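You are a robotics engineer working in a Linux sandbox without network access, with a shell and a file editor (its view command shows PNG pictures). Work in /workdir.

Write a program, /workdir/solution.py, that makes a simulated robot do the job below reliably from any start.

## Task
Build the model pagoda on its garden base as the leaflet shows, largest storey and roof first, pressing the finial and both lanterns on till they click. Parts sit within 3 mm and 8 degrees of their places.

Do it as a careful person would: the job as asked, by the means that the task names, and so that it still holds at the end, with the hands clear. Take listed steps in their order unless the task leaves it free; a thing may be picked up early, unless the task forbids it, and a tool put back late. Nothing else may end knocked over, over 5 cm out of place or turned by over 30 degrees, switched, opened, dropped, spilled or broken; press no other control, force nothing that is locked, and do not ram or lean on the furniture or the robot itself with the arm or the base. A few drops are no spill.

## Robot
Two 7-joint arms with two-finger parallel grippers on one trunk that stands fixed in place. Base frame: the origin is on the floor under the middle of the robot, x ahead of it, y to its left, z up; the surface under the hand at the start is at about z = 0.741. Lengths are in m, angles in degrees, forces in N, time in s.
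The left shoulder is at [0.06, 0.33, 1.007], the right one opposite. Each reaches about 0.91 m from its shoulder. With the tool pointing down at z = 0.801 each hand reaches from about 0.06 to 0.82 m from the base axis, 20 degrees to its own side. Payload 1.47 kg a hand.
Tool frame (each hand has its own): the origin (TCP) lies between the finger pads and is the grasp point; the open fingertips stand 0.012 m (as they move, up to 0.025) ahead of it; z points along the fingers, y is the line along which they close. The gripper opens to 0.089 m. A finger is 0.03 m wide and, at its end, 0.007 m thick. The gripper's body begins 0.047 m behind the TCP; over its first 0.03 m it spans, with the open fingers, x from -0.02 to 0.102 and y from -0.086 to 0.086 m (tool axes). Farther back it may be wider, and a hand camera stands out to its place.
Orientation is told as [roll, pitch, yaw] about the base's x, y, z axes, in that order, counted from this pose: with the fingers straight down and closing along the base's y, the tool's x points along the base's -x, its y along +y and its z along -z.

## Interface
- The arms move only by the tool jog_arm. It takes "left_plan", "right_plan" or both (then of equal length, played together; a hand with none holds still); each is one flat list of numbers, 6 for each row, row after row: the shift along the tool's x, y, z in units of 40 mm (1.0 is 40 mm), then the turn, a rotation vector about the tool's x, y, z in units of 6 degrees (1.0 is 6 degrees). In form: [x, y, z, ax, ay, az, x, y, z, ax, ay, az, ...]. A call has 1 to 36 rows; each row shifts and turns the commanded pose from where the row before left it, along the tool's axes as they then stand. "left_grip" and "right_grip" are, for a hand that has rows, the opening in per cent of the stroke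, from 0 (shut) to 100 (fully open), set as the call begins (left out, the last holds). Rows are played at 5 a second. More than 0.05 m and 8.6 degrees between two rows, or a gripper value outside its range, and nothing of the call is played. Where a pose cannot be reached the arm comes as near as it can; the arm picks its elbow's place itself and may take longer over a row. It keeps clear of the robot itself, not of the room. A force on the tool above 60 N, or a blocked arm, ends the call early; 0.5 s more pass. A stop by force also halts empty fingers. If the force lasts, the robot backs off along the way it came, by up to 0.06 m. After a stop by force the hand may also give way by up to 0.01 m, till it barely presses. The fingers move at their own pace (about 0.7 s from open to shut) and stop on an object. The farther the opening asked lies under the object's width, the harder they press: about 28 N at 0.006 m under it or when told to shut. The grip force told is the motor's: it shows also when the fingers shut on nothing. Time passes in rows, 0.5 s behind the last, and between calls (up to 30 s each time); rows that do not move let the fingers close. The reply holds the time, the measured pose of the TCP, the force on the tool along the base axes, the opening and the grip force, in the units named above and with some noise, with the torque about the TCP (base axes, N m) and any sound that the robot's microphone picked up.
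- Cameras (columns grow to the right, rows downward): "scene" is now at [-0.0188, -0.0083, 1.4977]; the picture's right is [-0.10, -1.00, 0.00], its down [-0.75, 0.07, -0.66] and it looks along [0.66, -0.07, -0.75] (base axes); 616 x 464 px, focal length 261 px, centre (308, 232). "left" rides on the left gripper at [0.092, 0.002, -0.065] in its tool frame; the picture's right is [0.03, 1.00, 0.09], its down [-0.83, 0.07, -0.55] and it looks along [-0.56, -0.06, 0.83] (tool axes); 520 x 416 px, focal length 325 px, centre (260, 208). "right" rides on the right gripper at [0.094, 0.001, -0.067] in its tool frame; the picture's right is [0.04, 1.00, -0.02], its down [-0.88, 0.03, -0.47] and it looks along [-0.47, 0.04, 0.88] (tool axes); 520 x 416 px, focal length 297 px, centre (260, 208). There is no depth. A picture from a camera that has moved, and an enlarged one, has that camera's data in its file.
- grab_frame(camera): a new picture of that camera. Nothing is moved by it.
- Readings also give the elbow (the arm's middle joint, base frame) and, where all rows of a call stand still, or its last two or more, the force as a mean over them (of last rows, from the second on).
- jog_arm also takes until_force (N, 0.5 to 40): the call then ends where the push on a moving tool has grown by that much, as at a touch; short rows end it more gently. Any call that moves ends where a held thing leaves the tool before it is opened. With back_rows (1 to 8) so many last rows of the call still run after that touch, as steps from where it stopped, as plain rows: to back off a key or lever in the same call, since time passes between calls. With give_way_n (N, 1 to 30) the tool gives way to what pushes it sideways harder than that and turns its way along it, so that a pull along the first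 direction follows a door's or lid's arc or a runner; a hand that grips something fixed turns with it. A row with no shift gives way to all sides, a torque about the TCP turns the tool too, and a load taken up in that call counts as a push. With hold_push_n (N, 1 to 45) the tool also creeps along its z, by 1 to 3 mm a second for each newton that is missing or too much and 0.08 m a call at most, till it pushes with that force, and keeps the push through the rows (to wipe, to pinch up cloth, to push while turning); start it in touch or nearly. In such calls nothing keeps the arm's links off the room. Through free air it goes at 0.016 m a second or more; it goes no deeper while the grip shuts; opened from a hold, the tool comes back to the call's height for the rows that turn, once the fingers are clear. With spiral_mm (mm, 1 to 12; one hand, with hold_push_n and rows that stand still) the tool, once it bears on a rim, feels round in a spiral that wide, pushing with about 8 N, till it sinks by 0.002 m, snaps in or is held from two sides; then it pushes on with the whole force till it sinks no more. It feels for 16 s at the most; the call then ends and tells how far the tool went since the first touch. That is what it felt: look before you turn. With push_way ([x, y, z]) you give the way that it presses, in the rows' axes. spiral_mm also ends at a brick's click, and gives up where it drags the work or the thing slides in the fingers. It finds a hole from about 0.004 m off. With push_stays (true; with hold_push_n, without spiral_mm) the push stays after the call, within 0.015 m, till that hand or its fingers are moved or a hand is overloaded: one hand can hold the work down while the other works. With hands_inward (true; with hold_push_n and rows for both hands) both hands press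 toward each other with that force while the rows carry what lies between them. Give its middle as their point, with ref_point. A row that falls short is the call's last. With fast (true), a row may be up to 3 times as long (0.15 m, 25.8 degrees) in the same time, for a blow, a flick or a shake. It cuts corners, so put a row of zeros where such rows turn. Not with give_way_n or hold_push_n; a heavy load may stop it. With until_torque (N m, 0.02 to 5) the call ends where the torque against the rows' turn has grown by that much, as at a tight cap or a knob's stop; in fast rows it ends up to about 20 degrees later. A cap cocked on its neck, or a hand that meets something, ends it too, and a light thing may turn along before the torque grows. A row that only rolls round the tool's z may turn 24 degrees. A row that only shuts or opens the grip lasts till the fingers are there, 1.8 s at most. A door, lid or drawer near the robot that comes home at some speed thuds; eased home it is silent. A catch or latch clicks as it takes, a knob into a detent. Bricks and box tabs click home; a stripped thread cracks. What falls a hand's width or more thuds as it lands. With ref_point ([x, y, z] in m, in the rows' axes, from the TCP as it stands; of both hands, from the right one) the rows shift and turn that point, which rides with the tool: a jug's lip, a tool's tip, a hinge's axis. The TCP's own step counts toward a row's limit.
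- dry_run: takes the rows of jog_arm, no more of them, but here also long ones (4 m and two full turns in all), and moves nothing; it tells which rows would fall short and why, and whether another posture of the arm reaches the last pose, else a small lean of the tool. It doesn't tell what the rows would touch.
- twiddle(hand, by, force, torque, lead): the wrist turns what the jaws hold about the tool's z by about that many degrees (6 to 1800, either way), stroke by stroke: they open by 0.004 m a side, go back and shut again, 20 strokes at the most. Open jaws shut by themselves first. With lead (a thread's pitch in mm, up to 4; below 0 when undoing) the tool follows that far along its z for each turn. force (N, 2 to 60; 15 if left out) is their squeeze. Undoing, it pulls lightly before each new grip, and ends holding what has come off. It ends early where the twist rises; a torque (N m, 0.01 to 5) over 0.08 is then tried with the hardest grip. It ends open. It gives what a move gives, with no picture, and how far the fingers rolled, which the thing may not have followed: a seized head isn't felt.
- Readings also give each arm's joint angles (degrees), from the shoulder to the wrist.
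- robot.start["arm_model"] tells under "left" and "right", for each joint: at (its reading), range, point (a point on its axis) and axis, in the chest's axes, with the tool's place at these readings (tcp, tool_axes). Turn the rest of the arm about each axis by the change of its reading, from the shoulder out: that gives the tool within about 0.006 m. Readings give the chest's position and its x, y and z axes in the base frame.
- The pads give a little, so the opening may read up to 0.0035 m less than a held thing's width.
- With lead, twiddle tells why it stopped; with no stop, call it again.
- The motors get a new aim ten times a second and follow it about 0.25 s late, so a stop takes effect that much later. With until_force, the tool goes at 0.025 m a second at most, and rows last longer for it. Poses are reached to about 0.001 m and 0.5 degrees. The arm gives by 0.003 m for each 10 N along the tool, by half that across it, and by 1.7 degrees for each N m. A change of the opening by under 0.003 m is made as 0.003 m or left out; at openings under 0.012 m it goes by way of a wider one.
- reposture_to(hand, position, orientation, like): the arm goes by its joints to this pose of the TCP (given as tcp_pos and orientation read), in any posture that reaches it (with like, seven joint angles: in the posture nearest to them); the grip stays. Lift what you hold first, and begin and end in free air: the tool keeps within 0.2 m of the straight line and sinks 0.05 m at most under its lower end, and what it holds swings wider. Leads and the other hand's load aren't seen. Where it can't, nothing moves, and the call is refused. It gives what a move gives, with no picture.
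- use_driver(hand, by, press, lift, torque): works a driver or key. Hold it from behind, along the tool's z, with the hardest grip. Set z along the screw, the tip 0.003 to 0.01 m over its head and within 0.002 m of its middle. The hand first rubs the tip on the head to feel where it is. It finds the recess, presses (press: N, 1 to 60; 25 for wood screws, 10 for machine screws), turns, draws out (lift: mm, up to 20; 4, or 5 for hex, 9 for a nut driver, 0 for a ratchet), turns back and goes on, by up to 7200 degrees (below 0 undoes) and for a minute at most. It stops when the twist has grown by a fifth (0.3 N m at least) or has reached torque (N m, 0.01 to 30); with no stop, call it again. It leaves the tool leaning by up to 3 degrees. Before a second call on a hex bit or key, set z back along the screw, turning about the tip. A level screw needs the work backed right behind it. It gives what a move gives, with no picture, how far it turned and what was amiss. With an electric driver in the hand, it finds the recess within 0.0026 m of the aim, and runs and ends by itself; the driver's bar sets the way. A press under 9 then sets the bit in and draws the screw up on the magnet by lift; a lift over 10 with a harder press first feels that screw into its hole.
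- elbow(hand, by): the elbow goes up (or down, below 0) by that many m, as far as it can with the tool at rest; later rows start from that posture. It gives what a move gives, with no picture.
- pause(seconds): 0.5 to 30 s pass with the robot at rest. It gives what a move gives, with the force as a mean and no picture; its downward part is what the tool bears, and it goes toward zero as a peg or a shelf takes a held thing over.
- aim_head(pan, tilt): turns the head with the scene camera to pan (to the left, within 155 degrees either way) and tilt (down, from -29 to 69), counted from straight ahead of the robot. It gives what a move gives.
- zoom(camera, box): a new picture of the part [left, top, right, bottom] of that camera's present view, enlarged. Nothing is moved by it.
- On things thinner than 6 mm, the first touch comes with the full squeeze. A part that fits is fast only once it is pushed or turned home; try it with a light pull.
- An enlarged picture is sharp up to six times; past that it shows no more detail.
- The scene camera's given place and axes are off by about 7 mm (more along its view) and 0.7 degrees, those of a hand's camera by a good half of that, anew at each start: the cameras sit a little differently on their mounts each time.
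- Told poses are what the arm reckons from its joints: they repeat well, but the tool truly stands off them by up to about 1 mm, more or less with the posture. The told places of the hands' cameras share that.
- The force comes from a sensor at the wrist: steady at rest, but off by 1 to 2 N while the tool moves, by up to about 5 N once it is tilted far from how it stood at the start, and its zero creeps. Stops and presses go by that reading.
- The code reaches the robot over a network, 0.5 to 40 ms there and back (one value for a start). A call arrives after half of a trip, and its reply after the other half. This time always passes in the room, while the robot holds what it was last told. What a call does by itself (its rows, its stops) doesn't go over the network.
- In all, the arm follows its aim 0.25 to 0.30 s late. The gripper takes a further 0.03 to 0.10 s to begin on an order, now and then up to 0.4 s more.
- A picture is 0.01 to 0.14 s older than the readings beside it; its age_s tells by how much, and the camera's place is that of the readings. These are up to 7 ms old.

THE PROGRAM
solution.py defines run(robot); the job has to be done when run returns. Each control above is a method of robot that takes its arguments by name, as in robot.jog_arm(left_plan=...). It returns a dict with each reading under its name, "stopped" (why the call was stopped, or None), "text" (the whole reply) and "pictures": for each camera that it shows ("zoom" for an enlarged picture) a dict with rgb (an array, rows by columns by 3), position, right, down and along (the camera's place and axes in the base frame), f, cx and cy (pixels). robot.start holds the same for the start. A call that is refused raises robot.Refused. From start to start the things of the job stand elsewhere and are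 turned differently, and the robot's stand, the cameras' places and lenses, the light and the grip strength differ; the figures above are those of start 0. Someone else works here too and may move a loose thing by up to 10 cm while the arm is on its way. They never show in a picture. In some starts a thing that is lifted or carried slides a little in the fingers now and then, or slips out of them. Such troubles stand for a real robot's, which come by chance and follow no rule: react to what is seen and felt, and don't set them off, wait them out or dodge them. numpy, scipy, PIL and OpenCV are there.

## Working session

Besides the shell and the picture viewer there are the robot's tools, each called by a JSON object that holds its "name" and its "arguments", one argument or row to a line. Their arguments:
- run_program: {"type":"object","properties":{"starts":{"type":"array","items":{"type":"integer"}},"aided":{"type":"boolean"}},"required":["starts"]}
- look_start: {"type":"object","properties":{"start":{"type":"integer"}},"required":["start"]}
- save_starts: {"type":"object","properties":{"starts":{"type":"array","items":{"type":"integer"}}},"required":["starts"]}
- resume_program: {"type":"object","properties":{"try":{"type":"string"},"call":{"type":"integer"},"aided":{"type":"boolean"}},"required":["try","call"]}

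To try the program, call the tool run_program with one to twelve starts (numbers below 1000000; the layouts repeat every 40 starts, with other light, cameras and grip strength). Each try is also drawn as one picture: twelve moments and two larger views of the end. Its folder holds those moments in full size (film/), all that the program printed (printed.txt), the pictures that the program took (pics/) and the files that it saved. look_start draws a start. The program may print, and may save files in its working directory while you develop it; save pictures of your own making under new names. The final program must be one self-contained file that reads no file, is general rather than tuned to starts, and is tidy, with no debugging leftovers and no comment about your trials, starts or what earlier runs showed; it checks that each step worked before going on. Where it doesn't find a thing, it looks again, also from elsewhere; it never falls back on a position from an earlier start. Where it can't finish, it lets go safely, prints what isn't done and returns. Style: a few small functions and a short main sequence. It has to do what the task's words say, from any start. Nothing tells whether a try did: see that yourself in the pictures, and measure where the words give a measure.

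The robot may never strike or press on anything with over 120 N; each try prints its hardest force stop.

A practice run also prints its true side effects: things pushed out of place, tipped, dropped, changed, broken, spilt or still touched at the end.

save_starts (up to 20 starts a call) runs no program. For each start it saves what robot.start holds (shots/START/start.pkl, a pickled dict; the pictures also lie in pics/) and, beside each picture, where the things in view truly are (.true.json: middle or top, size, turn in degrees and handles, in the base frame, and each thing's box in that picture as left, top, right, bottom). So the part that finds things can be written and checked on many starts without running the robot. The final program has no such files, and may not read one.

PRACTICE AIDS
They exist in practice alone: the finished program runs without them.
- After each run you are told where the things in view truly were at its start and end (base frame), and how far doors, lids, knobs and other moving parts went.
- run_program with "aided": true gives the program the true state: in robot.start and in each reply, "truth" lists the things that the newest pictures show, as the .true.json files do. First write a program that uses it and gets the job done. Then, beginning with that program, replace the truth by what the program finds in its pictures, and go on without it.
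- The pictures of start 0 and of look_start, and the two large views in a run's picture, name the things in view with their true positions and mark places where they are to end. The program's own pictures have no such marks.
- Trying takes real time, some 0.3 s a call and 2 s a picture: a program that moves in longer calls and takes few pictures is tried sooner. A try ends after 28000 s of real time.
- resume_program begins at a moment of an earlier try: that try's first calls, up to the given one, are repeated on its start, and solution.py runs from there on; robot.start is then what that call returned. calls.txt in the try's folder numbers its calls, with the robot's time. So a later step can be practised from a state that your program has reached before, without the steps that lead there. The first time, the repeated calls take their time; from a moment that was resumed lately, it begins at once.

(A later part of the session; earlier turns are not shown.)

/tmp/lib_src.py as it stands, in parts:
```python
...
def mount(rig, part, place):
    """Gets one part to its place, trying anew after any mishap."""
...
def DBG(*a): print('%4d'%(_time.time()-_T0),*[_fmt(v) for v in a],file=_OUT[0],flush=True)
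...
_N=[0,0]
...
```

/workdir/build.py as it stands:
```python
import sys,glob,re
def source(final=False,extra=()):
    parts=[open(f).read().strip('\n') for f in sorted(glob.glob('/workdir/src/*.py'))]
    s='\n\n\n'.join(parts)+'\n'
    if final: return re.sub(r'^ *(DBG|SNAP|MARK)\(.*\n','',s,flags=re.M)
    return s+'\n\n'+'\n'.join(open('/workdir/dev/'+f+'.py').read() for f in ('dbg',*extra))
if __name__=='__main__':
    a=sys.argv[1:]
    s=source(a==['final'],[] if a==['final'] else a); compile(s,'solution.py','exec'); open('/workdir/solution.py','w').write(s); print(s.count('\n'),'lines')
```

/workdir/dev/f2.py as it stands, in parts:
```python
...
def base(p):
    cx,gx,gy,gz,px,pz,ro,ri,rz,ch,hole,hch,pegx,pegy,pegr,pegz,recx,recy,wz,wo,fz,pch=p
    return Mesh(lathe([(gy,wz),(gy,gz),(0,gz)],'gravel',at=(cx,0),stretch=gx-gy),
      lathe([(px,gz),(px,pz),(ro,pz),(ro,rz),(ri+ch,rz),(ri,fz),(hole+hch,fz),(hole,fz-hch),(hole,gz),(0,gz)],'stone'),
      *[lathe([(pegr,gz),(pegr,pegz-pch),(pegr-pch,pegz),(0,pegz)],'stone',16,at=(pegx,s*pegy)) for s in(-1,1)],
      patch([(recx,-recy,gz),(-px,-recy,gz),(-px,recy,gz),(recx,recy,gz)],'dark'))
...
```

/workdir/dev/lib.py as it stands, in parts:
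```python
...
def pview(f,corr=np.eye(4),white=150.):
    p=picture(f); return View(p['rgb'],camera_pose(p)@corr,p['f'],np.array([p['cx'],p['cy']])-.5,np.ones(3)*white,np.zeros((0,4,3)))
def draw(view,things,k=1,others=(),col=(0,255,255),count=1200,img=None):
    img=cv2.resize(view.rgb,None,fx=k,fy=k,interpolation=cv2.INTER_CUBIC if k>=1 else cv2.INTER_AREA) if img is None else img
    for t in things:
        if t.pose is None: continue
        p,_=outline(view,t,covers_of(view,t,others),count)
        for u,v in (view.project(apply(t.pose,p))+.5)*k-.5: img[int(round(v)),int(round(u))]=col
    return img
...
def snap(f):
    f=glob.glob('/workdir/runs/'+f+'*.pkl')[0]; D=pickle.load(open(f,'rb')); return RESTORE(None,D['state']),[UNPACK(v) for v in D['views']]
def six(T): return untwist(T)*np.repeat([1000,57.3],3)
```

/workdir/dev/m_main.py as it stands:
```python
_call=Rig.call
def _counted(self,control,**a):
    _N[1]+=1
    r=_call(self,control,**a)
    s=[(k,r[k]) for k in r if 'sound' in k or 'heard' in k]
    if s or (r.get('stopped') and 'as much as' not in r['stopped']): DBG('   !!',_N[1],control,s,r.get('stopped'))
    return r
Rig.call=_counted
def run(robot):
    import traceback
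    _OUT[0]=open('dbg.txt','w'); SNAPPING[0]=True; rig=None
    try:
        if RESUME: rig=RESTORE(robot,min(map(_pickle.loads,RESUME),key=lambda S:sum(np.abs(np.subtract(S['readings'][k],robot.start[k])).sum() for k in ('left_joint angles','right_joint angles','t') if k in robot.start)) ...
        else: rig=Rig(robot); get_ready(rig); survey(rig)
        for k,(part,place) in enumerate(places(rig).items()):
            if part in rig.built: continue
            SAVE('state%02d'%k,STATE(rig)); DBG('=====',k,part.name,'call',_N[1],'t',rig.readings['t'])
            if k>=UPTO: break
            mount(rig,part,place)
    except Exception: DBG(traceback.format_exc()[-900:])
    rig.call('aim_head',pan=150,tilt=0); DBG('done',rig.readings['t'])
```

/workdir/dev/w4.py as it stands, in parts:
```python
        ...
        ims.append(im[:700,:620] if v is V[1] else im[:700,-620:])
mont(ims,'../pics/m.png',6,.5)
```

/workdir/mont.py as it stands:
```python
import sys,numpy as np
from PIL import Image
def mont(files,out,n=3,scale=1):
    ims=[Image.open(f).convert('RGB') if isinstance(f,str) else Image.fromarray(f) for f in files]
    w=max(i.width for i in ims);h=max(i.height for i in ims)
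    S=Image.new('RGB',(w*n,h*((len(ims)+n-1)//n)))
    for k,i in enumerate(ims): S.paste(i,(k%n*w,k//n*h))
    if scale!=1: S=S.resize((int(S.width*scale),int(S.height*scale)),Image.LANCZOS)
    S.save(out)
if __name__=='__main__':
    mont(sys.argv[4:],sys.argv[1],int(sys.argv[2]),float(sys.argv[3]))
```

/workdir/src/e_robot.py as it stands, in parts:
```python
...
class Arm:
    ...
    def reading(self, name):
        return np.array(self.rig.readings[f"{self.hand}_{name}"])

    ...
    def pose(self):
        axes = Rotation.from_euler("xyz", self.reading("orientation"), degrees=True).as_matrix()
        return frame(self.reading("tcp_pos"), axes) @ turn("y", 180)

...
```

```bash
cd /workdir/runs; for d in 019_*; do echo $d; grep -A100 ===== $d/dbg.txt | tail -22 | cut -c1-200; done; grep -h -E "layout|room|mat|Error| c[4-9]| c[0-9][0-9]" /tmp/a.txt /tmp/b.txt
```

```text
019_start10
 364   hover 0.353 <695.6 -372.9 764.9 y-3.5 t85.8> <710.5 -361.9 827.2 y-94.4 t169.2>
 367   down [0.43 -0.45 -0.05 2.88 0.79 3.94]
 370   gripped 37.467 32.000 18.5000 [0.30 0.10 3.20]
 370 TROUBLE the fingers do not hold the right lantern as they should
 370 Traceback (most recent call last):
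  File "solution.py", line 1724, in run
    mount(rig,part,place)
    ~~~~~^^^^^^^^^^^^^^^^
  File "solution.py", line 1642, in mount
    carry_out(rig, plan(rig, part, place))
    ~~~~~~~~~^^^^^^^^^^^^^^^^^^^^^^^^^^^^^
  File "solution.py", line 1624, in carry_out
    take(rig, move)
    ~~~~^^^^^^^^^^^
  File "solution.py", line 1502, in take
    check_grip(move)
    ~~~~~~~~~~^^^^^^
  File "solution.py", line 1470, in check_grip
    raise Trouble(f"the fingers do not hold the {move.part.name} as they should")
<run_path>.Trouble: the fingers do not hold the right lantern as they should

 378 done 239.300
019_start3
 491   gripped 29.859 29.500 17.3000 [-0.50 0.20 0.30]
 500 TROUBLE the right camera cannot get a view of the stair
 500 Traceback (most recent call last):
  File "solution.py", line 1724, in run
    mount(rig,part,place)
    ~~~~~^^^^^^^^^^^^^^^^
  File "solution.py", line 1642, in mount
    carry_out(rig, plan(rig, part, place))
    ~~~~~~~~~^^^^^^^^^^^^^^^^^^^^^^^^^^^^^
  File "solution.py", line 1625, in carry_out
    put(rig, move)
    ~~~^^^^^^^^^^^
  File "solution.py", line 1574, in put
    vantage(arm.other, meeting(move), [part, place.support, place.guide],
    ~~~~~~~^^^^^^^^^^^^^^^^^^^^^^^^^^^^^^^^^^^^^^^^^^^^^^^^^^^^^^^^^^^^^^
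            [place.pose(place.entry)[:3, 3] - (arm.pose @ arm.mount)[:3, 3]], sweep)
            ^^^^^^^^^^^^^^^^^^^^^^^^^^^^^^^^^^^^^^^^^^^^^^^^^^^^^^^^^^^^^^^^^^^^^^^^
  File "solution.py", line 1226, in vantage
    raise Trouble(f"the {arm.hand} camera cannot get a view of the {subjects[0].name}")
<run_path>.Trouble: the right camera cannot get a view of the stair

 504 done 319.600
019_start38
 468   watch 0.431 off [-0.12 -0.76 5.24 -0.20 0.08 0.20] moved [0.17 0.41 -0.21 -0.20 -0.14 -0.19]
 474   lower True [-0.14 0.25 2.18] [0.20 0.10 -0.10]
 478   watch 0.401 off [-0.09 0.52 9.30 0.28 -0.34 -0.27] moved [-0.34 -0.32 -0.99 0.49 0.03 0.46]
 484   watch 0.400 off [0.10 -0.52 3.39 -0.27 0.03 0.23] moved [0.41 0.54 0.93 -0.05 0.23 0.01]
 490   watch 0.433 off [0.03 0.47 5.31 -0.09 -0.05 0.04] moved [-0.25 -0.32 0.19 -0.32 -0.03 -0.31]
 497   lower True [-0.59 0.11 1.79] [0.50 0.20 0.30]
 499 TROUBLE the stair does not go in
 499 Traceback (most recent call last):
  File "solution.py", line 1724, in run
    mount(rig,part,place)
    ~~~~~^^^^^^^^^^^^^^^^
  File "solution.py", line 1642, in mount
    carry_out(rig, plan(rig, part, place))
    ~~~~~~~~~^^^^^^^^^^^^^^^^^^^^^^^^^^^^^
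  File "solution.py", line 1625, in carry_out
    put(rig, move)
    ~~~^^^^^^^^^^^
  File "solution.py", line 1583, in put
    raise Trouble(f"the {part.name} does not go in")
<run_path>.Trouble: the stair does not go in

 503 done 322.500
019_start9
 541   watch 0.413 off [-0.29 -0.43 8.23 -0.06 0.24 0.34] moved [-0.12 0.35 0.44 -0.10 0.07 -0.24]
 546   watch 0.386 off [-0.66 0.06 4.67 -0.13 0.20 -0.37] moved [-0.38 -0.03 0.06 -0.06 -0.46 0.21]
 552   lower True [0.34 -0.02 2.19] [-0.10 -0.10 0.60]
 556   watch 0.390 off [1.04 0.11 8.24 0.03 0.09 0.21] moved [0.61 -0.04 -0.16 0.16 0.11 -0.59]
 561   watch 0.359 off [-0.71 -0.53 4.36 -1.13 -0.12 0.80] moved [-0.59 -0.10 0.42 -1.16 -0.27 -0.59]
 567   lower True [-0.01 0.15 1.98] [0.10 0.20 0.90]
 569 TROUBLE the stair does not go in
 569 Traceback (most recent call last):
  File "solution.py", line 1724, in run
    mount(rig,part,place)
    ~~~~~^^^^^^^^^^^^^^^^
  File "solution.py", line 1642, in mount
    carry_out(rig, plan(rig, part, place))
    ~~~~~~~~~^^^^^^^^^^^^^^^^^^^^^^^^^^^^^
  File "solution.py", line 1625, in carry_out
    put(rig, move)
    ~~~^^^^^^^^^^^
  File "solution.py", line 1583, in put
    raise Trouble(f"the {part.name} does not go in")
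<run_path>.Trouble: the stair does not go in

 573 done 382.100
layout 3
stair         left  c5.5 w30 tipz  9.8 | h -80 t-20 -> h   6 t-20  2s
layout 7
there is no room to grip the right lantern
roof 4        left  c4.1 w37 tipz 18.1 | h -78 t-14 -> h  86 t-20  2s
finial        right c4.5 w13 tipz 16.2 | h-155 t -1 -> h  -4 t 90  6s
layout 9
there is no room to grip the stair
roof 5        left  c4.7 w30 tipz 18.7 | h -82 t-13 -> h  89 t-20  2s
finial        right c5.3 w24 tipz 12.0 | h-100 t  0 -> h -91 t  0 (mat) 87s
layout 18
there is no room to grip the right lantern
layout 23
stair         right c5.5 w29 tipz  8.2 | h  51 t 21 -> h   6 t 20 (mat) 4s
layout 2
left lantern  left  c3.2 w38 tipz 18.8 | h -35 t 30 -> h -84 t  0 (mat) 28s
left lantern  right c3.7 w38 tipz 18.8 | h -84 t-20 -> h  96 t-20 (mat) 31s
left lantern  right c5.9 w21 tipz 20.8 | h   8 t  5 -> h   6 t  6 (mat) 35s
finial        right c5.0 w14 tipz -3.3 | h -14 t 53 -> h-174 t-40  5s
layout 29
stair         right c4.9 w21 tipz  2.4 | h 105 t  0 -> h  91 t  0 (mat) 26s
finial        right c5.6 w24 tipz 12.0 | h  90 t 10 -> h -89 t-20 (mat) 20s
finial        left  c4.7 w24 tipz 12.0 | h -89 t  0 -> h -89 t  0 (mat) 27s
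finial        left  c4.7 w24 tipz 12.0 | h -89 t  0 -> h -89 t  0 (mat) 30s
layout 31
finial        right c4.7 w14 tipz -4.0 | h   9 t 53 -> h -83 t-40  4s
layout 36
left lantern  right c3.0 w38 tipz 18.8 | h-104 t  0 -> h  92 t  0 (mat) 25s
right lantern right c4.1 w38 tipz 18.8 | h -75 t-10 -> h  92 t 20 (mat) 23s
right lantern right c2.8 w38 tipz 18.8 | h  92 t -0 -> h  92 t -0 (mat) 29s
right lantern right c2.9 w38 tipz 18.8 | h  92 t -0 -> h -88 t -0 (mat) 28s
layout 38
finial        right c5.3 w24 tipz 12.0 | h-130 t  0 -> h -86 t  0 (mat) 19s
```

```bash
cd /workdir/runs && sed -i "s/DBG(traceback.format_exc()\[-900:\])/DBG(traceback.format_exc()[-900:] if not isinstance(__import__('sys').exc_info()[1],Trouble) else 'ENDED')/" ../dev/m_main.py; for d in 019_start9; do echo $d; grep -A100 ===== $d/dbg.txt | grep -E "^ +[0-9]+ " | cut -c1-150; done; grep -h -E "press|snap|pop|TROU" 019_start3/dbg.txt 019_start38/dbg.txt 019_start10/dbg.txt | grep -B1 -E "snap|TROU|pop" | cut -c1-120
```

```text
019_start9
 199 ===== 0 left lantern call 85 t 97.000
 226 inspect left lantern 0.604 <653.2 -288.5 756.1 y94.8 t0.2>
 238   plan left lantern 0.544 [1.22 0.50] [0.54 0.53]
 238 move left lantern right 0.544 tool <0.0 2.9 44.5 y-90.0 t170.0> to <522.3 -31.6 769.7 y88.6 t0.0>
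 248   hover 0.495 <653.5 -288.4 756.0 y94.8 t0.2> <650.3 -288.5 843.2 y5.0 t170.0>
 251   down [-0.20 -0.30 0.92 3.69 0.12 -0.54]
 254   gripped 20.090 19.500 16.8000 [0.20 0.80 0.20]
 267   watch 0.402 off [0.06 0.40 25.08 0.56 -0.06 0.28] moved [0.08 0.22 -0.77 -0.01 -0.35 -0.09]
 272   watch 0.351 off [0.34 0.25 4.23 -0.25 -0.09 -0.03] moved [-0.40 0.02 0.21 0.07 0.30 -0.18]
 275   lower True [0.07 -0.96 5.40] [-0.20 0.50 0.30]
 277   watch 0.346 off [0.08 -1.13 8.44 -0.03 -0.14 0.01] moved [0.31 0.02 0.15 -0.04 -0.22 -0.03]
 282   watch 0.352 off [-0.18 0.41 4.56 -0.06 -0.07 0.03] moved [-0.16 -0.14 -0.15 0.03 0.03 -0.03]
 285   lower False [0.23 0.12 1.83] [0.20 0.40 0.50]
 290   watch 0.435 off [0.06 0.04 1.57 0.03 0.09 -0.32] moved [0.10 -0.11 1.57 -0.16 0.10 -0.36]
 290   press plan 1 [30 0 0] 0.001
 296   hover 0.429 <521.6 -30.9 771.0 y88.3 t0.1> <521.9 -31.4 858.2 y30.0 t179.8>
 298   down [0.31 0.25 0.42 3.64 0.05 -0.01]
 298   press [0.00 0.00 0.00] [0.00 0.00 0.00]
 298   press [0.10 0.10 1.90] [0.20 -0.10 -0.10]
 299   press [0.00 0.30 4.20] [0.20 -0.20 0.00]
 300   press [-0.40 -0.10 5.70] [-0.10 0.00 0.50]
 301   press [-0.30 -0.60 5.90] [0.60 -0.30 3.20]
 303   press [-0.50 -0.60 6.10] [0.00 -0.20 5.60]
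 305   press [-0.90 -0.40 6.20] [-0.10 -0.10 8.30]
 307   press [-0.20 -0.20 6.30] [0.10 0.00 9.10]
 308    !! 150 jog_arm [[heard snap]] None
 312 ===== 1 right lantern call 152 t 195.800
 324 inspect right lantern 0.545 <598.2 -433.3 764.2 y58.0 t86.0>
 333   plan right lantern 1.716 [inf 1.45] [0.55 0.52]
 333 move right lantern right 1.716 tool <-23.0 0.0 31.9 y0.0 t120.0> to <519.9 -126.9 769.7 y-1.4 t0.0>
 343   hover 0.443 <598.6 -433.2 764.1 y58.1 t86.0> <614.2 -408.6 826.4 y57.9 t154.2>
 346   down [-0.09 0.45 -0.42 1.02 2.96 2.15]
 348   gripped 20.090 20.100 16.4000 [-0.60 0.10 0.50]
 365   watch 0.480 off [0.72 -0.23 25.84 1.37 -0.22 -0.70] moved [1.12 0.18 -0.24 0.15 0.39 1.37]
 371   watch 0.458 off [0.35 0.03 4.91 0.03 -0.04 0.32] moved [0.02 0.03 0.14 0.33 0.01 -0.12]
 376   lower False [0.01 -0.14 1.71] [0.40 0.20 1.40]
 382   watch 0.547 off [-0.20 -0.29 1.58 -0.12 0.13 3.01] moved [-0.14 -0.10 1.58 -0.14 0.27 2.59]
 382   press plan 1 [30 0 0] 0.004
 391   hover 0.414 <519.3 -126.9 771.0 y1.6 t0.2> <519.4 -127.0 858.6 y30.0 t179.6>
 393   down [-0.25 0.01 -0.31 -3.35 -0.13 -0.01]
 393   press [0.00 0.00 0.00] [0.00 0.00 0.00]
 394   press [-0.10 0.00 2.20] [-0.40 0.20 -0.10]
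 394   press [-0.20 -0.10 4.30] [0.00 -0.10 -0.10]
 395   press [-0.20 -0.10 6.40] [0.00 0.00 -0.10]
 396   press [-0.50 -0.40 6.90] [-0.20 0.00 2.60]
 398   press [-0.40 0.00 6.90] [0.00 0.30 4.70]
 399   press [-0.50 -0.20 7.10] [-0.40 -0.50 7.80]
 401   press [-0.90 -0.50 7.20] [-0.70 -0.30 10.80]
 403   press [-0.60 -0.40 7.30] [0.00 -0.20 13.00]
 404    !! 208 jog_arm [[heard snap]] None
 409 ===== 2 stair call 210 t 268.700
 418 inspect stair 0.613 <614.1 -516.2 752.0 y-22.6 t13.7>
 420   plan stair 10.417 [inf 5.14] [2.43 2.42]
 420   via <635.5 -342.2 756.4 y-1.4 t0.0> 8.118
 421   via <635.5 -342.2 756.4 y178.6 t0.0> inf
 421   via <638.4 -222.2 756.4 y-1.4 t0.0> 8.149
 422   via <638.4 -222.2 756.4 y178.6 t0.0> inf
 422   via <555.5 -340.2 756.4 y-1.4 t0.0> 8.082
 422   via <555.5 -340.2 756.4 y178.6 t0.0> inf
 423 move stair right 8.082 tool <-6.7 0.0 32.1 y0.0 t140.0> to <555.5 -340.2 756.4 y-1.4 t0.0>
 431   hover 0.489 <614.6 -515.7 751.7 y-22.6 t13.7> <603.6 -528.6 817.7 y-32.7 t142.4>
 434   down [-0.52 -0.02 -0.06 -1.32 0.23 -1.47]
 436   gripped 28.643 28.800 22.0000 [0.20 0.30 0.60]
 446 refused right <548.3 -340.0 813.2 y-1.3 t140.0> [-0.68 15.85 -0.15 153.20 0.82 -29.05 -0.34]
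 468   watch 0.272 off [0.20 -1.08 25.32 0.06 0.76 -0.30] moved [0.94 0.43 -0.34 -0.08 -0.74 0.26]
 474   watch 0.252 off [-0.34 -0.21 4.97 0.29 0.55 0.37] moved [0.33 0.03 -0.29 0.28 -0.39 0.02]
 477   lower False [-0.59 -0.03 0.24] [0.10 -0.10 0.60]
 482   watch 0.458 off [-0.49 0.26 -0.18 -0.01 0.38 0.09] moved [0.14 0.28 -0.18 0.15 0.34 0.21]
 496 inspect stair 0.637 <554.6 -339.9 755.9 y-1.4 t0.5>
 498   plan stair 2.536 [inf 1.31] [2.43 2.42]
 498 move stair right 2.536 tool <-8.0 0.0 30.2 y0.0 t180.0> to <554.7 -80.1 766.4 y-1.4 t0.0>
 505   hover 0.372 <554.7 -339.6 755.6 y-1.3 t0.5> <546.3 -339.0 819.7 y-1.4 t179.2>
 507   down [0.08 -0.56 -0.12 3.13 3.26 0.92]
 510   gripped 28.643 28.800 21.8000 [-0.10 -0.20 0.30]
 525   watch 0.394 off [1.38 0.65 25.72 -0.26 -1.13 0.50] moved [0.81 -0.30 -0.33 -0.18 1.12 -0.44]
 532   watch 0.409 off [0.23 0.14 4.85 0.74 0.41 -0.31] moved [0.41 -0.40 0.23 0.59 -0.44 0.40]
 537   lower True [-0.02 -0.07 2.88] [-0.30 -0.10 0.80]
 541   watch 0.413 off [-0.29 -0.43 8.23 -0.06 0.24 0.34] moved [-0.12 0.35 0.44 -0.10 0.07 -0.24]
 546   watch 0.386 off [-0.66 0.06 4.67 -0.13 0.20 -0.37] moved [-0.38 -0.03 0.06 -0.06 -0.46 0.21]
 552   lower True [0.34 -0.02 2.19] [-0.10 -0.10 0.60]
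 556   watch 0.390 off [1.04 0.11 8.24 0.03 0.09 0.21] moved [0.61 -0.04 -0.16 0.16 0.11 -0.59]
 561   watch 0.359 off [-0.71 -0.53 4.36 -1.13 -0.12 0.80] moved [-0.59 -0.10 0.42 -1.16 -0.27 -0.59]
 567   lower True [-0.01 0.15 1.98] [0.10 0.20 0.90]
 569 TROUBLE the stair does not go in
 569 Traceback (most recent call last):
 573 done 382.100
 337   press [-0.70 0.50 6.30] [0.40 -0.20 10.00]
 339    !! 141 jog_arm [[heard snap]] None
--
 458   press [0.00 -0.20 6.50] [0.10 -0.10 0.20]
 459    !! 234 jog_arm [[heard snap]] None
 500 TROUBLE the right camera cannot get a view of the stair
--
 296   press [-0.80 0.30 6.40] [-0.50 0.80 12.70]
 299    !! 140 jog_arm [[heard snap]] None
--
 395   press [-0.70 -0.70 7.20] [0.20 0.70 14.30]
 397    !! 201 jog_arm [[heard snap]] None
 499 TROUBLE the stair does not go in
--
 288   press [-0.40 0.50 6.70] [-1.30 0.20 12.80]
 290    !! 137 jog_arm [[heard snap]] None
 370 TROUBLE the fingers do not hold the right lantern as they should
```

```bash
cd /workdir/dev; cat > show.py <<'E'
from lib import *
import os
ims=[]; k=float(os.environ.get('K',1))
for f in sys.argv[1:]:
    n=os.path.basename(glob.glob('/workdir/runs/'+f+'*.pkl')[0])[:-4].split('_')[-1]
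    rig,V=snap(f); T=[p for p in rig.parts if p.name.replace(' ','')==n or p in rig.built or os.environ.get('ALL')]
    ims+=[draw(v,[rig.base]+T,k,rig.things,count=300) for v in V]
mont(ims,'../pics/m.png',int(os.environ.get('C',2)),1)
E
ls ../runs/019_start38 ../runs/019_start9 | grep stair.jpg | tr '\n' ' '; K=1.4 python3 show.py 019_start38/s016 019_start38/s018 019_start9/s025
```

```text
s014_inspect_stair.jpg s015_hover_stair.jpg s016_watch_stair.jpg s017_watch_stair.jpg s018_watch_stair.jpg s019_watch_stair.jpg s020_watch_stair.jpg s021_watch_stair.jpg s022_watch_stair.jpg s016_inspect_stair.jpg s017_hover_stair.jpg s018_watch_stair.jpg s019_watch_stair.jpg s020_watch_stair.jpg s021_inspect_stair.jpg s022_hover_stair.jpg s023_watch_stair.jpg s024_watch_stair.jpg s025_watch_stair.jpg s026_watch_stair.jpg s027_watch_stair.jpg s028_watch_stair.jpg 
```

View /workdir/pics/m.png

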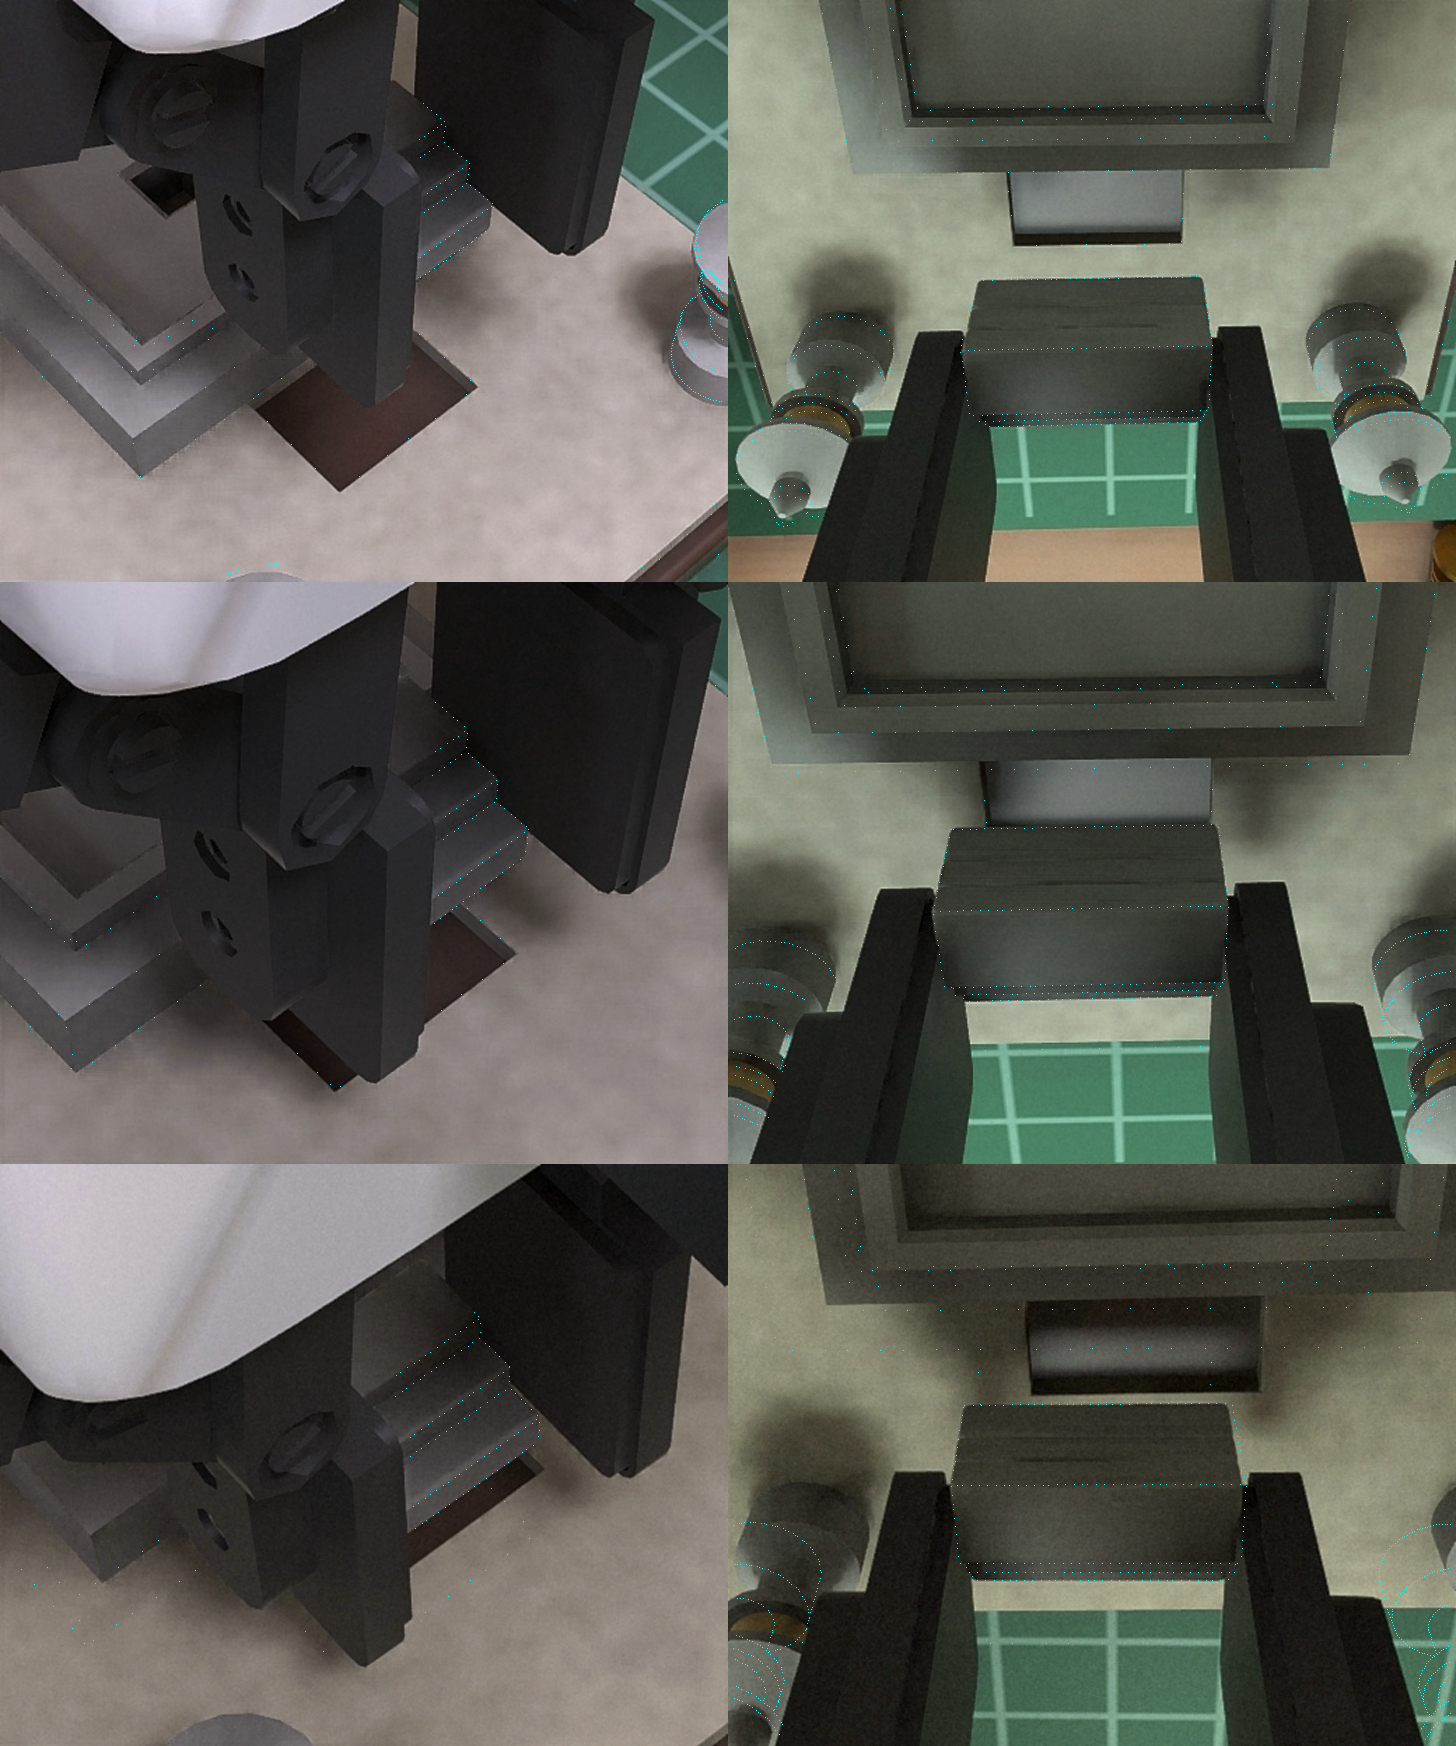

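```bash
cd /workdir/dev; cat > w5.py <<'E'
from lib import *
for d in sys.argv[1:]:
  for f in sorted(glob.glob(f'../runs/{d}/s0*watch*.pkl')):
    rig,V=snap(f[8:-4]); DBG(f.split('/')[-1][:-4],six(rig.base.pose),*[(v.pose-a.pose@a.mount@a.camera.correction)[:3,3]*1000 for v,a in zip(V,rig.arms)],np.array(rig.readings['chest position'])*1000)
E
python3 w5.py 019_start9 019_start38; grep -E "calib|base" ../runs/019_start9/dbg.txt | cut -c1-400
```

```text
   0 s004_watch_leftlantern [602.15 -81.25 756.34 -0.00 0.02 -1.40] [0.80 -0.46 -0.65] [0.40 -0.57 0.66] [0.00 0.10 1007.20]
   0 s005_watch_leftlantern [602.14 -81.24 756.33 -0.00 0.02 -1.40] [0.79 -0.47 -0.61] [0.30 -0.54 0.68] [0.00 0.10 1007.20]
   0 s006_watch_leftlantern [602.12 -81.22 756.33 -0.00 0.02 -1.41] [0.82 -0.44 -0.48] [0.45 -0.56 0.66] [0.00 0.10 1007.20]
   0 s007_watch_leftlantern [602.11 -81.22 756.32 -0.01 0.02 -1.41] [0.72 -0.33 -0.61] [0.39 -0.41 0.75] [0.00 0.10 1007.20]
   0 s008_watch_leftlantern [602.10 -81.21 756.33 -0.01 0.02 -1.41] [0.77 -0.44 -0.53] [0.22 -0.43 0.54] [0.00 0.10 1007.20]
   0 s012_watch_rightlantern [602.09 -81.22 756.32 -0.01 0.02 -1.41] [0.57 -0.05 -0.44] [0.15 0.22 0.38] [0.00 0.10 1007.20]
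   0 s013_watch_rightlantern [602.08 -81.22 756.32 -0.00 0.02 -1.41] [0.75 0.03 -0.38] [0.23 0.33 0.34] [0.00 0.10 1007.20]
   0 s014_watch_rightlantern [602.06 -81.22 756.32 -0.00 0.02 -1.41] [0.59 -0.11 -0.50] [0.31 0.31 0.07] [0.00 0.10 1007.20]
   0 s018_watch_stair [602.06 -81.22 756.32 -0.00 0.02 -1.41] [-0.07 -0.09 -0.66] [-0.20 -0.09 0.44] [0.00 0.10 1007.20]
   0 s019_watch_stair [602.06 -81.22 756.32 -0.00 0.02 -1.41] [0.03 -0.05 -0.41] [-0.15 -0.03 0.17] [0.00 0.10 1007.20]
   0 s020_watch_stair [602.06 -81.22 756.32 -0.00 0.02 -1.41] [0.06 0.02 -0.29] [-0.07 -0.20 0.12] [0.00 0.10 1007.20]
   0 s023_watch_stair [602.05 -81.23 756.32 -0.00 0.02 -1.41] [1.37 -0.12 0.11] [0.41 0.24 0.00] [0.00 0.10 1007.20]
   0 s024_watch_stair [602.03 -81.24 756.32 -0.00 0.02 -1.41] [1.35 0.49 -0.03] [0.61 0.63 -0.07] [0.00 0.10 1007.20]
   0 s025_watch_stair [602.01 -81.25 756.33 -0.00 0.02 -1.41] [1.24 0.56 -0.18] [0.59 0.33 -0.47] [0.00 0.10 1007.20]
   0 s026_watch_stair [602.00 -81.26 756.34 -0.00 0.02 -1.41] [0.84 0.36 -0.33] [0.24 0.21 -0.44] [0.00 0.10 1007.20]
   0 s027_watch_stair [601.99 -81.27 756.34 -0.00 0.02 -1.40] [1.44 0.54 -0.00] [0.28 0.23 -0.76] [0.00 0.10 1007.20]
   0 s028_watch_stair [601.97 -81.28 756.35 -0.00 0.02 -1.40] [0.66 0.43 -0.35] [0.27 0.31 -0.58] [0.00 0.10 1007.20]
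   1 s004_watch_leftlantern [603.55 3.64 746.63 -0.02 -0.01 3.68] [0.19 0.38 -0.46] [-0.06 0.18 -0.00] [0.00 -0.10 1007.00]
   1 s005_watch_leftlantern [603.55 3.64 746.63 -0.02 -0.01 3.68] [0.20 0.38 -0.40] [0.16 -0.04 0.32] [0.00 -0.10 1007.00]
   1 s006_watch_leftlantern [603.55 3.63 746.63 -0.02 -0.01 3.68] [0.15 0.52 -0.32] [-0.34 0.09 0.08] [0.00 -0.10 1007.00]
   1 s010_watch_rightlantern [603.55 3.64 746.63 -0.02 -0.01 3.68] [0.07 0.10 0.22] [-0.31 -0.03 -0.08] [0.00 -0.10 1007.00]
   1 s011_watch_rightlantern [603.55 3.64 746.62 -0.02 -0.01 3.68] [0.01 0.09 0.34] [-0.28 0.06 0.13] [0.00 -0.10 1007.00]
   1 s012_watch_rightlantern [603.55 3.64 746.61 -0.02 -0.01 3.68] [0.04 0.21 0.21] [-0.36 0.11 0.23] [0.00 -0.10 1007.00]
   1 s016_watch_stair [603.56 3.64 746.61 -0.02 -0.01 3.68] [0.13 0.34 -0.29] [-0.13 0.19 0.02] [0.00 -0.10 1007.00]
   1 s017_watch_stair [603.55 3.64 746.62 -0.02 -0.01 3.67] [0.21 0.37 -0.36] [0.48 -0.11 -1.27] [0.00 -0.10 1007.00]
   1 s018_watch_stair [603.55 3.63 746.63 -0.02 -0.01 3.67] [0.34 0.31 -0.57] [0.81 0.47 -0.56] [0.00 -0.10 1007.00]
   1 s019_watch_stair [603.54 3.63 746.64 -0.02 -0.01 3.67] [0.41 0.28 -0.65] [0.63 0.02 -0.75] [0.00 -0.10 1007.00]
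   1 s020_watch_stair [603.55 3.63 746.64 -0.02 -0.01 3.66] [0.04 0.26 -0.22] [-0.10 0.23 -0.05] [0.00 -0.10 1007.00]
   1 s021_watch_stair [603.54 3.63 746.65 -0.02 -0.01 3.66] [0.15 0.27 -0.36] [0.50 -0.20 -0.87] [0.00 -0.10 1007.00]
   1 s022_watch_stair [603.54 3.62 746.67 -0.02 -0.01 3.66] [0.42 0.23 -0.67] [0.17 0.26 -1.13] [0.00 -0.10 1007.00]
  16 base left <566.4 -97.3 872.3 y-158.0 t180.0> [40.10 43.70 0.10 69.50 -0.20 66.60 -117.70] 0.460 <600.9 -80.0 756.7 y-1.2 t0.1>
  22 base left <491.2 -64.6 865.6 y-97.2 t120.0> [47.40 28.00 -1.00 139.30 9.80 -47.30 -42.20] 0.510 <603.3 -82.1 754.0 y-1.1 t0.1>
  29 base left <578.1 -61.6 870.9 y82.6 t160.0> [45.50 30.60 -6.20 96.70 -16.60 39.20 134.40] 0.502 <603.5 -82.9 754.6 y-1.3 t0.3>
  36 base left <609.7 8.4 878.1 y-18.8 t120.0> [5.70 29.10 14.70 108.80 83.70 43.00 -87.80] 0.473 <601.2 -83.8 754.9 y-1.2 t0.2>
  41 base left <600.0 -129.2 872.3 y-78.0 t180.0> [40.50 61.60 -0.20 38.00 0.20 80.50 -37.60] 0.477 <601.5 -79.9 754.0 y-1.2 t0.3>
  48 base right <603.2 -80.3 883.6 y143.6 t180.0> [24.90 28.90 -0.10 91.70 -0.20 59.40 -118.40] 0.330 <596.8 -80.6 758.1 y-1.7 t0.2>
  56 base right <551.3 -87.4 873.0 y-97.0 t160.0> [35.70 13.60 -6.10 121.10 -23.80 33.60 144.90] 0.469 <605.4 -80.6 752.3 y-1.6 t0.5>
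  63 base right <488.1 -135.5 864.8 y82.8 t120.0> [27.00 19.50 -1.30 161.60 2.20 -61.10 -39.60] 0.392 <604.6 -79.2 751.8 y-1.8 t0.2>
  70 base right <570.0 -248.4 879.8 y4.4 t120.0> [-14.80 13.40 6.00 130.00 82.80 55.10 -96.60] 0.527 <602.6 -76.4 753.9 y-1.7 t0.3>
  77 base right <615.2 -91.9 883.6 y63.6 t180.0> [22.70 30.20 0.60 89.60 -0.40 60.20 -40.30] 0.488 <600.1 -80.5 751.0 y-1.6 t0.3>
  80 calib 0.995 <602.2 -81.3 756.3 y-1.4 t0.0> [-3.54 0.17 0.26 -10.54 -7.21 2.65 -1.72 0.76 -1.38 2.08 4.11 5.15 2.38 2.03 -3.47 1.52 -3.16 -6.25] [0.36 0.54 0.22 0.48 0.45 0.25] [0.87 0.86 0.84 0.81 0.87 0.81 0.89 0.82 0.86 0.85 0.86] [0.18 0.39 0.17 0.40 0.32 0.26 0.25 0.28 0.19 0.28 0.42]
```

```bash
cd /workdir/runs/019_start9; awk 'NR>=208 && NR<=282 && !/zoom|grab|pause/' calls.txt | tr '\n' ';'; ls pics | grep -v json | grep -v zoom | tr '\n' ' '; ls film; cd ../../dev; python3 - <<'E'
from lib import *
for k in range(16,24):
    rig,V=snap('019_start9/s%03d'%k); DBG(k,_N[1] if 0 else '',rig.readings['t'],*[x for a in rig.arms for x in (a.pose,a.reading('joint angles'),a.reading('contact_force'))])
E
```

```text
208 265.2 s jog_arm;209 266.8 s jog_arm;210 268.7 s jog_arm;211 270.9 s reposture_to;212 272.2 s reposture_to;216 275.8 s reposture_to;217 276.8 s reposture_to;221 284.1 s jog_arm;222 285.6 s reposture_to;223 287.7 s reposture_to;227 292.1 s jog_arm;228 293.2 s jog_arm;229 295.8 s jog_arm;230 298.7 s reposture_to;231 304.5 s jog_arm;232 308.6 s reposture_to;233 310.6 s reposture_to;239 313.1 s jog_arm;240 314.4 s jog_arm;245 316.3 s jog_arm;246 317.5 s jog_arm;247 318.9 s jog_arm;252 320.4 s reposture_to;253 325.0 s reposture_to;254 326.8 s reposture_to;258 329.4 s reposture_to;259 331.5 s reposture_to;263 335.9 s jog_arm;264 338.2 s reposture_to;265 339.1 s reposture_to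;269 343.4 s jog_arm;270 344.6 s jog_arm;271 347.2 s jog_arm;272 348.5 s reposture_to;273 349.4 s reposture_to;274 352.9 s reposture_to;280 355.4 s jog_arm;281 357.0 s jog_arm;000_left.png 000_right.png 000_scene.png 007_scene.png 012_left.png 018_left.png 024_left.png 030_left.png 035_left.png 041_right.png 046_right.png 052_right.png 059_right.png 065_right.png 071_left.png 079_left.png 088_right.png 095_right.png 103_right.png 108_right.png 115_right.png 125_left.png 126_right.png 131_left.png 132_right.png 137_left.png 138_right.png 144_left.png 145_right.png 151_left.png 152_right.png 160_right.png 176_right.png 182_right.png 188_right.png 198_left.png 199_right.png 205_left.png 206_right.png 212_left.png 213_right.png 223_right.png 241_right.png 246_right.png 253_right.png 265_left.png 266_right.png 271_left.png 272_right.png 278_left.png 279_right.png 287_right.png 292_right.png 298_right.png 308_left.png 309_right.png 314_left.png 315_right.png 321_left.png 322_right.png 327_left.png 328_right.png 333_left.png 334_right.png 339_left.png 340_right.png 00_0s.png
01_16s.png
02_35s.png
03_62s.png
04_81s.png
05_129s.png
06_161s.png
07_189s.png
08_227s.png
09_284s.png
10_343s.png
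11_382s.png
   0 16  277.900 <360.8 399.3 1106.9 y-0.1 t179.9> [-12.30 -32.20 -0.50 123.40 -0.20 88.80 -12.90] [0.40 0.00 -0.50] <484.7 -491.8 836.7 y55.1 t120.1> [-22.50 26.70 -0.70 162.00 -4.40 -68.60 -60.30] [0.30 0.40 0.60]
   0 17  288.800 <360.8 399.4 1106.9 y-0.1 t179.9> [-12.30 -32.20 -0.50 123.40 -0.20 88.80 -12.90] [0.50 0.10 -0.50] <603.6 -528.6 817.7 y-32.7 t142.4> [-51.50 27.00 27.60 132.80 -11.00 -12.20 8.80] [0.00 0.30 0.40]
   0 18  311.600 <396.5 -209.7 821.0 y-137.7 t100.3> [60.80 56.60 0.40 118.30 7.70 -74.70 -61.00] [1.00 0.00 -0.10] <548.4 -340.6 812.7 y-1.3 t140.0> [6.60 16.00 -8.80 153.20 -4.10 -29.20 4.70] [0.20 -0.10 0.50]
   0 19  314.400 <396.5 -209.7 821.0 y-137.7 t100.3> [60.80 56.60 0.40 118.30 7.70 -74.70 -61.00] [1.00 0.10 0.00] <547.7 -339.9 791.9 y-0.8 t139.4> [5.70 21.20 -8.20 152.50 -5.00 -34.20 5.20] [0.10 0.10 0.50]
   0 20  318.900 <396.5 -209.7 820.9 y-137.7 t100.3> [60.90 56.60 0.40 118.30 7.70 -74.70 -61.00] [1.00 0.00 -0.10] <546.6 -338.9 807.3 y-0.8 t138.9> [7.70 17.80 -9.00 153.60 -2.30 -32.40 3.70] [0.30 0.10 0.50]
   0 21  332.500 <360.6 400.0 1106.7 y-0.1 t180.0> [-12.20 -32.10 -0.60 123.30 -0.40 88.80 -12.80] [0.80 -0.10 -0.40] <471.4 -181.1 887.6 y12.6 t120.2> [49.90 14.40 -4.50 126.20 -57.60 75.80 80.90] [-0.20 0.20 0.40]
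   0 22  340.100 <360.7 399.9 1106.7 y-0.1 t180.0> [-12.20 -32.10 -0.60 123.30 -0.40 88.80 -12.80] [0.50 0.00 -0.50] <546.3 -339.0 819.7 y-1.4 t179.2> [-0.70 15.40 -0.10 123.80 -1.10 40.80 1.40] [0.30 0.40 0.40]
   0 23  353.900 <429.9 7.8 942.4 y-39.1 t119.9> [39.10 0.70 4.10 160.60 4.70 -41.40 -1.50] [1.20 0.00 0.00] <546.7 -78.9 836.5 y-1.4 t179.8> [26.30 23.50 1.10 108.60 -0.60 47.70 29.10] [-0.20 -0.10 0.10]
```

```bash
cd /workdir/dev; python3 - <<'E'
from lib import *
rig,V=snap('019_start9/s020'); ims=[]
for n in ('213_right','241_right','265_left','287_right','292_right','308_left'):
    c=rig.arms['right' in n].camera.correction
    ims.append(draw(pview(f'../runs/019_start9/pics/{n}.png',c),[rig.base,rig.mat,rig.holder]+rig.parts,1.2,rig.things,count=300))
mont(ims,'../pics/m.png',3,1)
E
```

```text
(no output)
```

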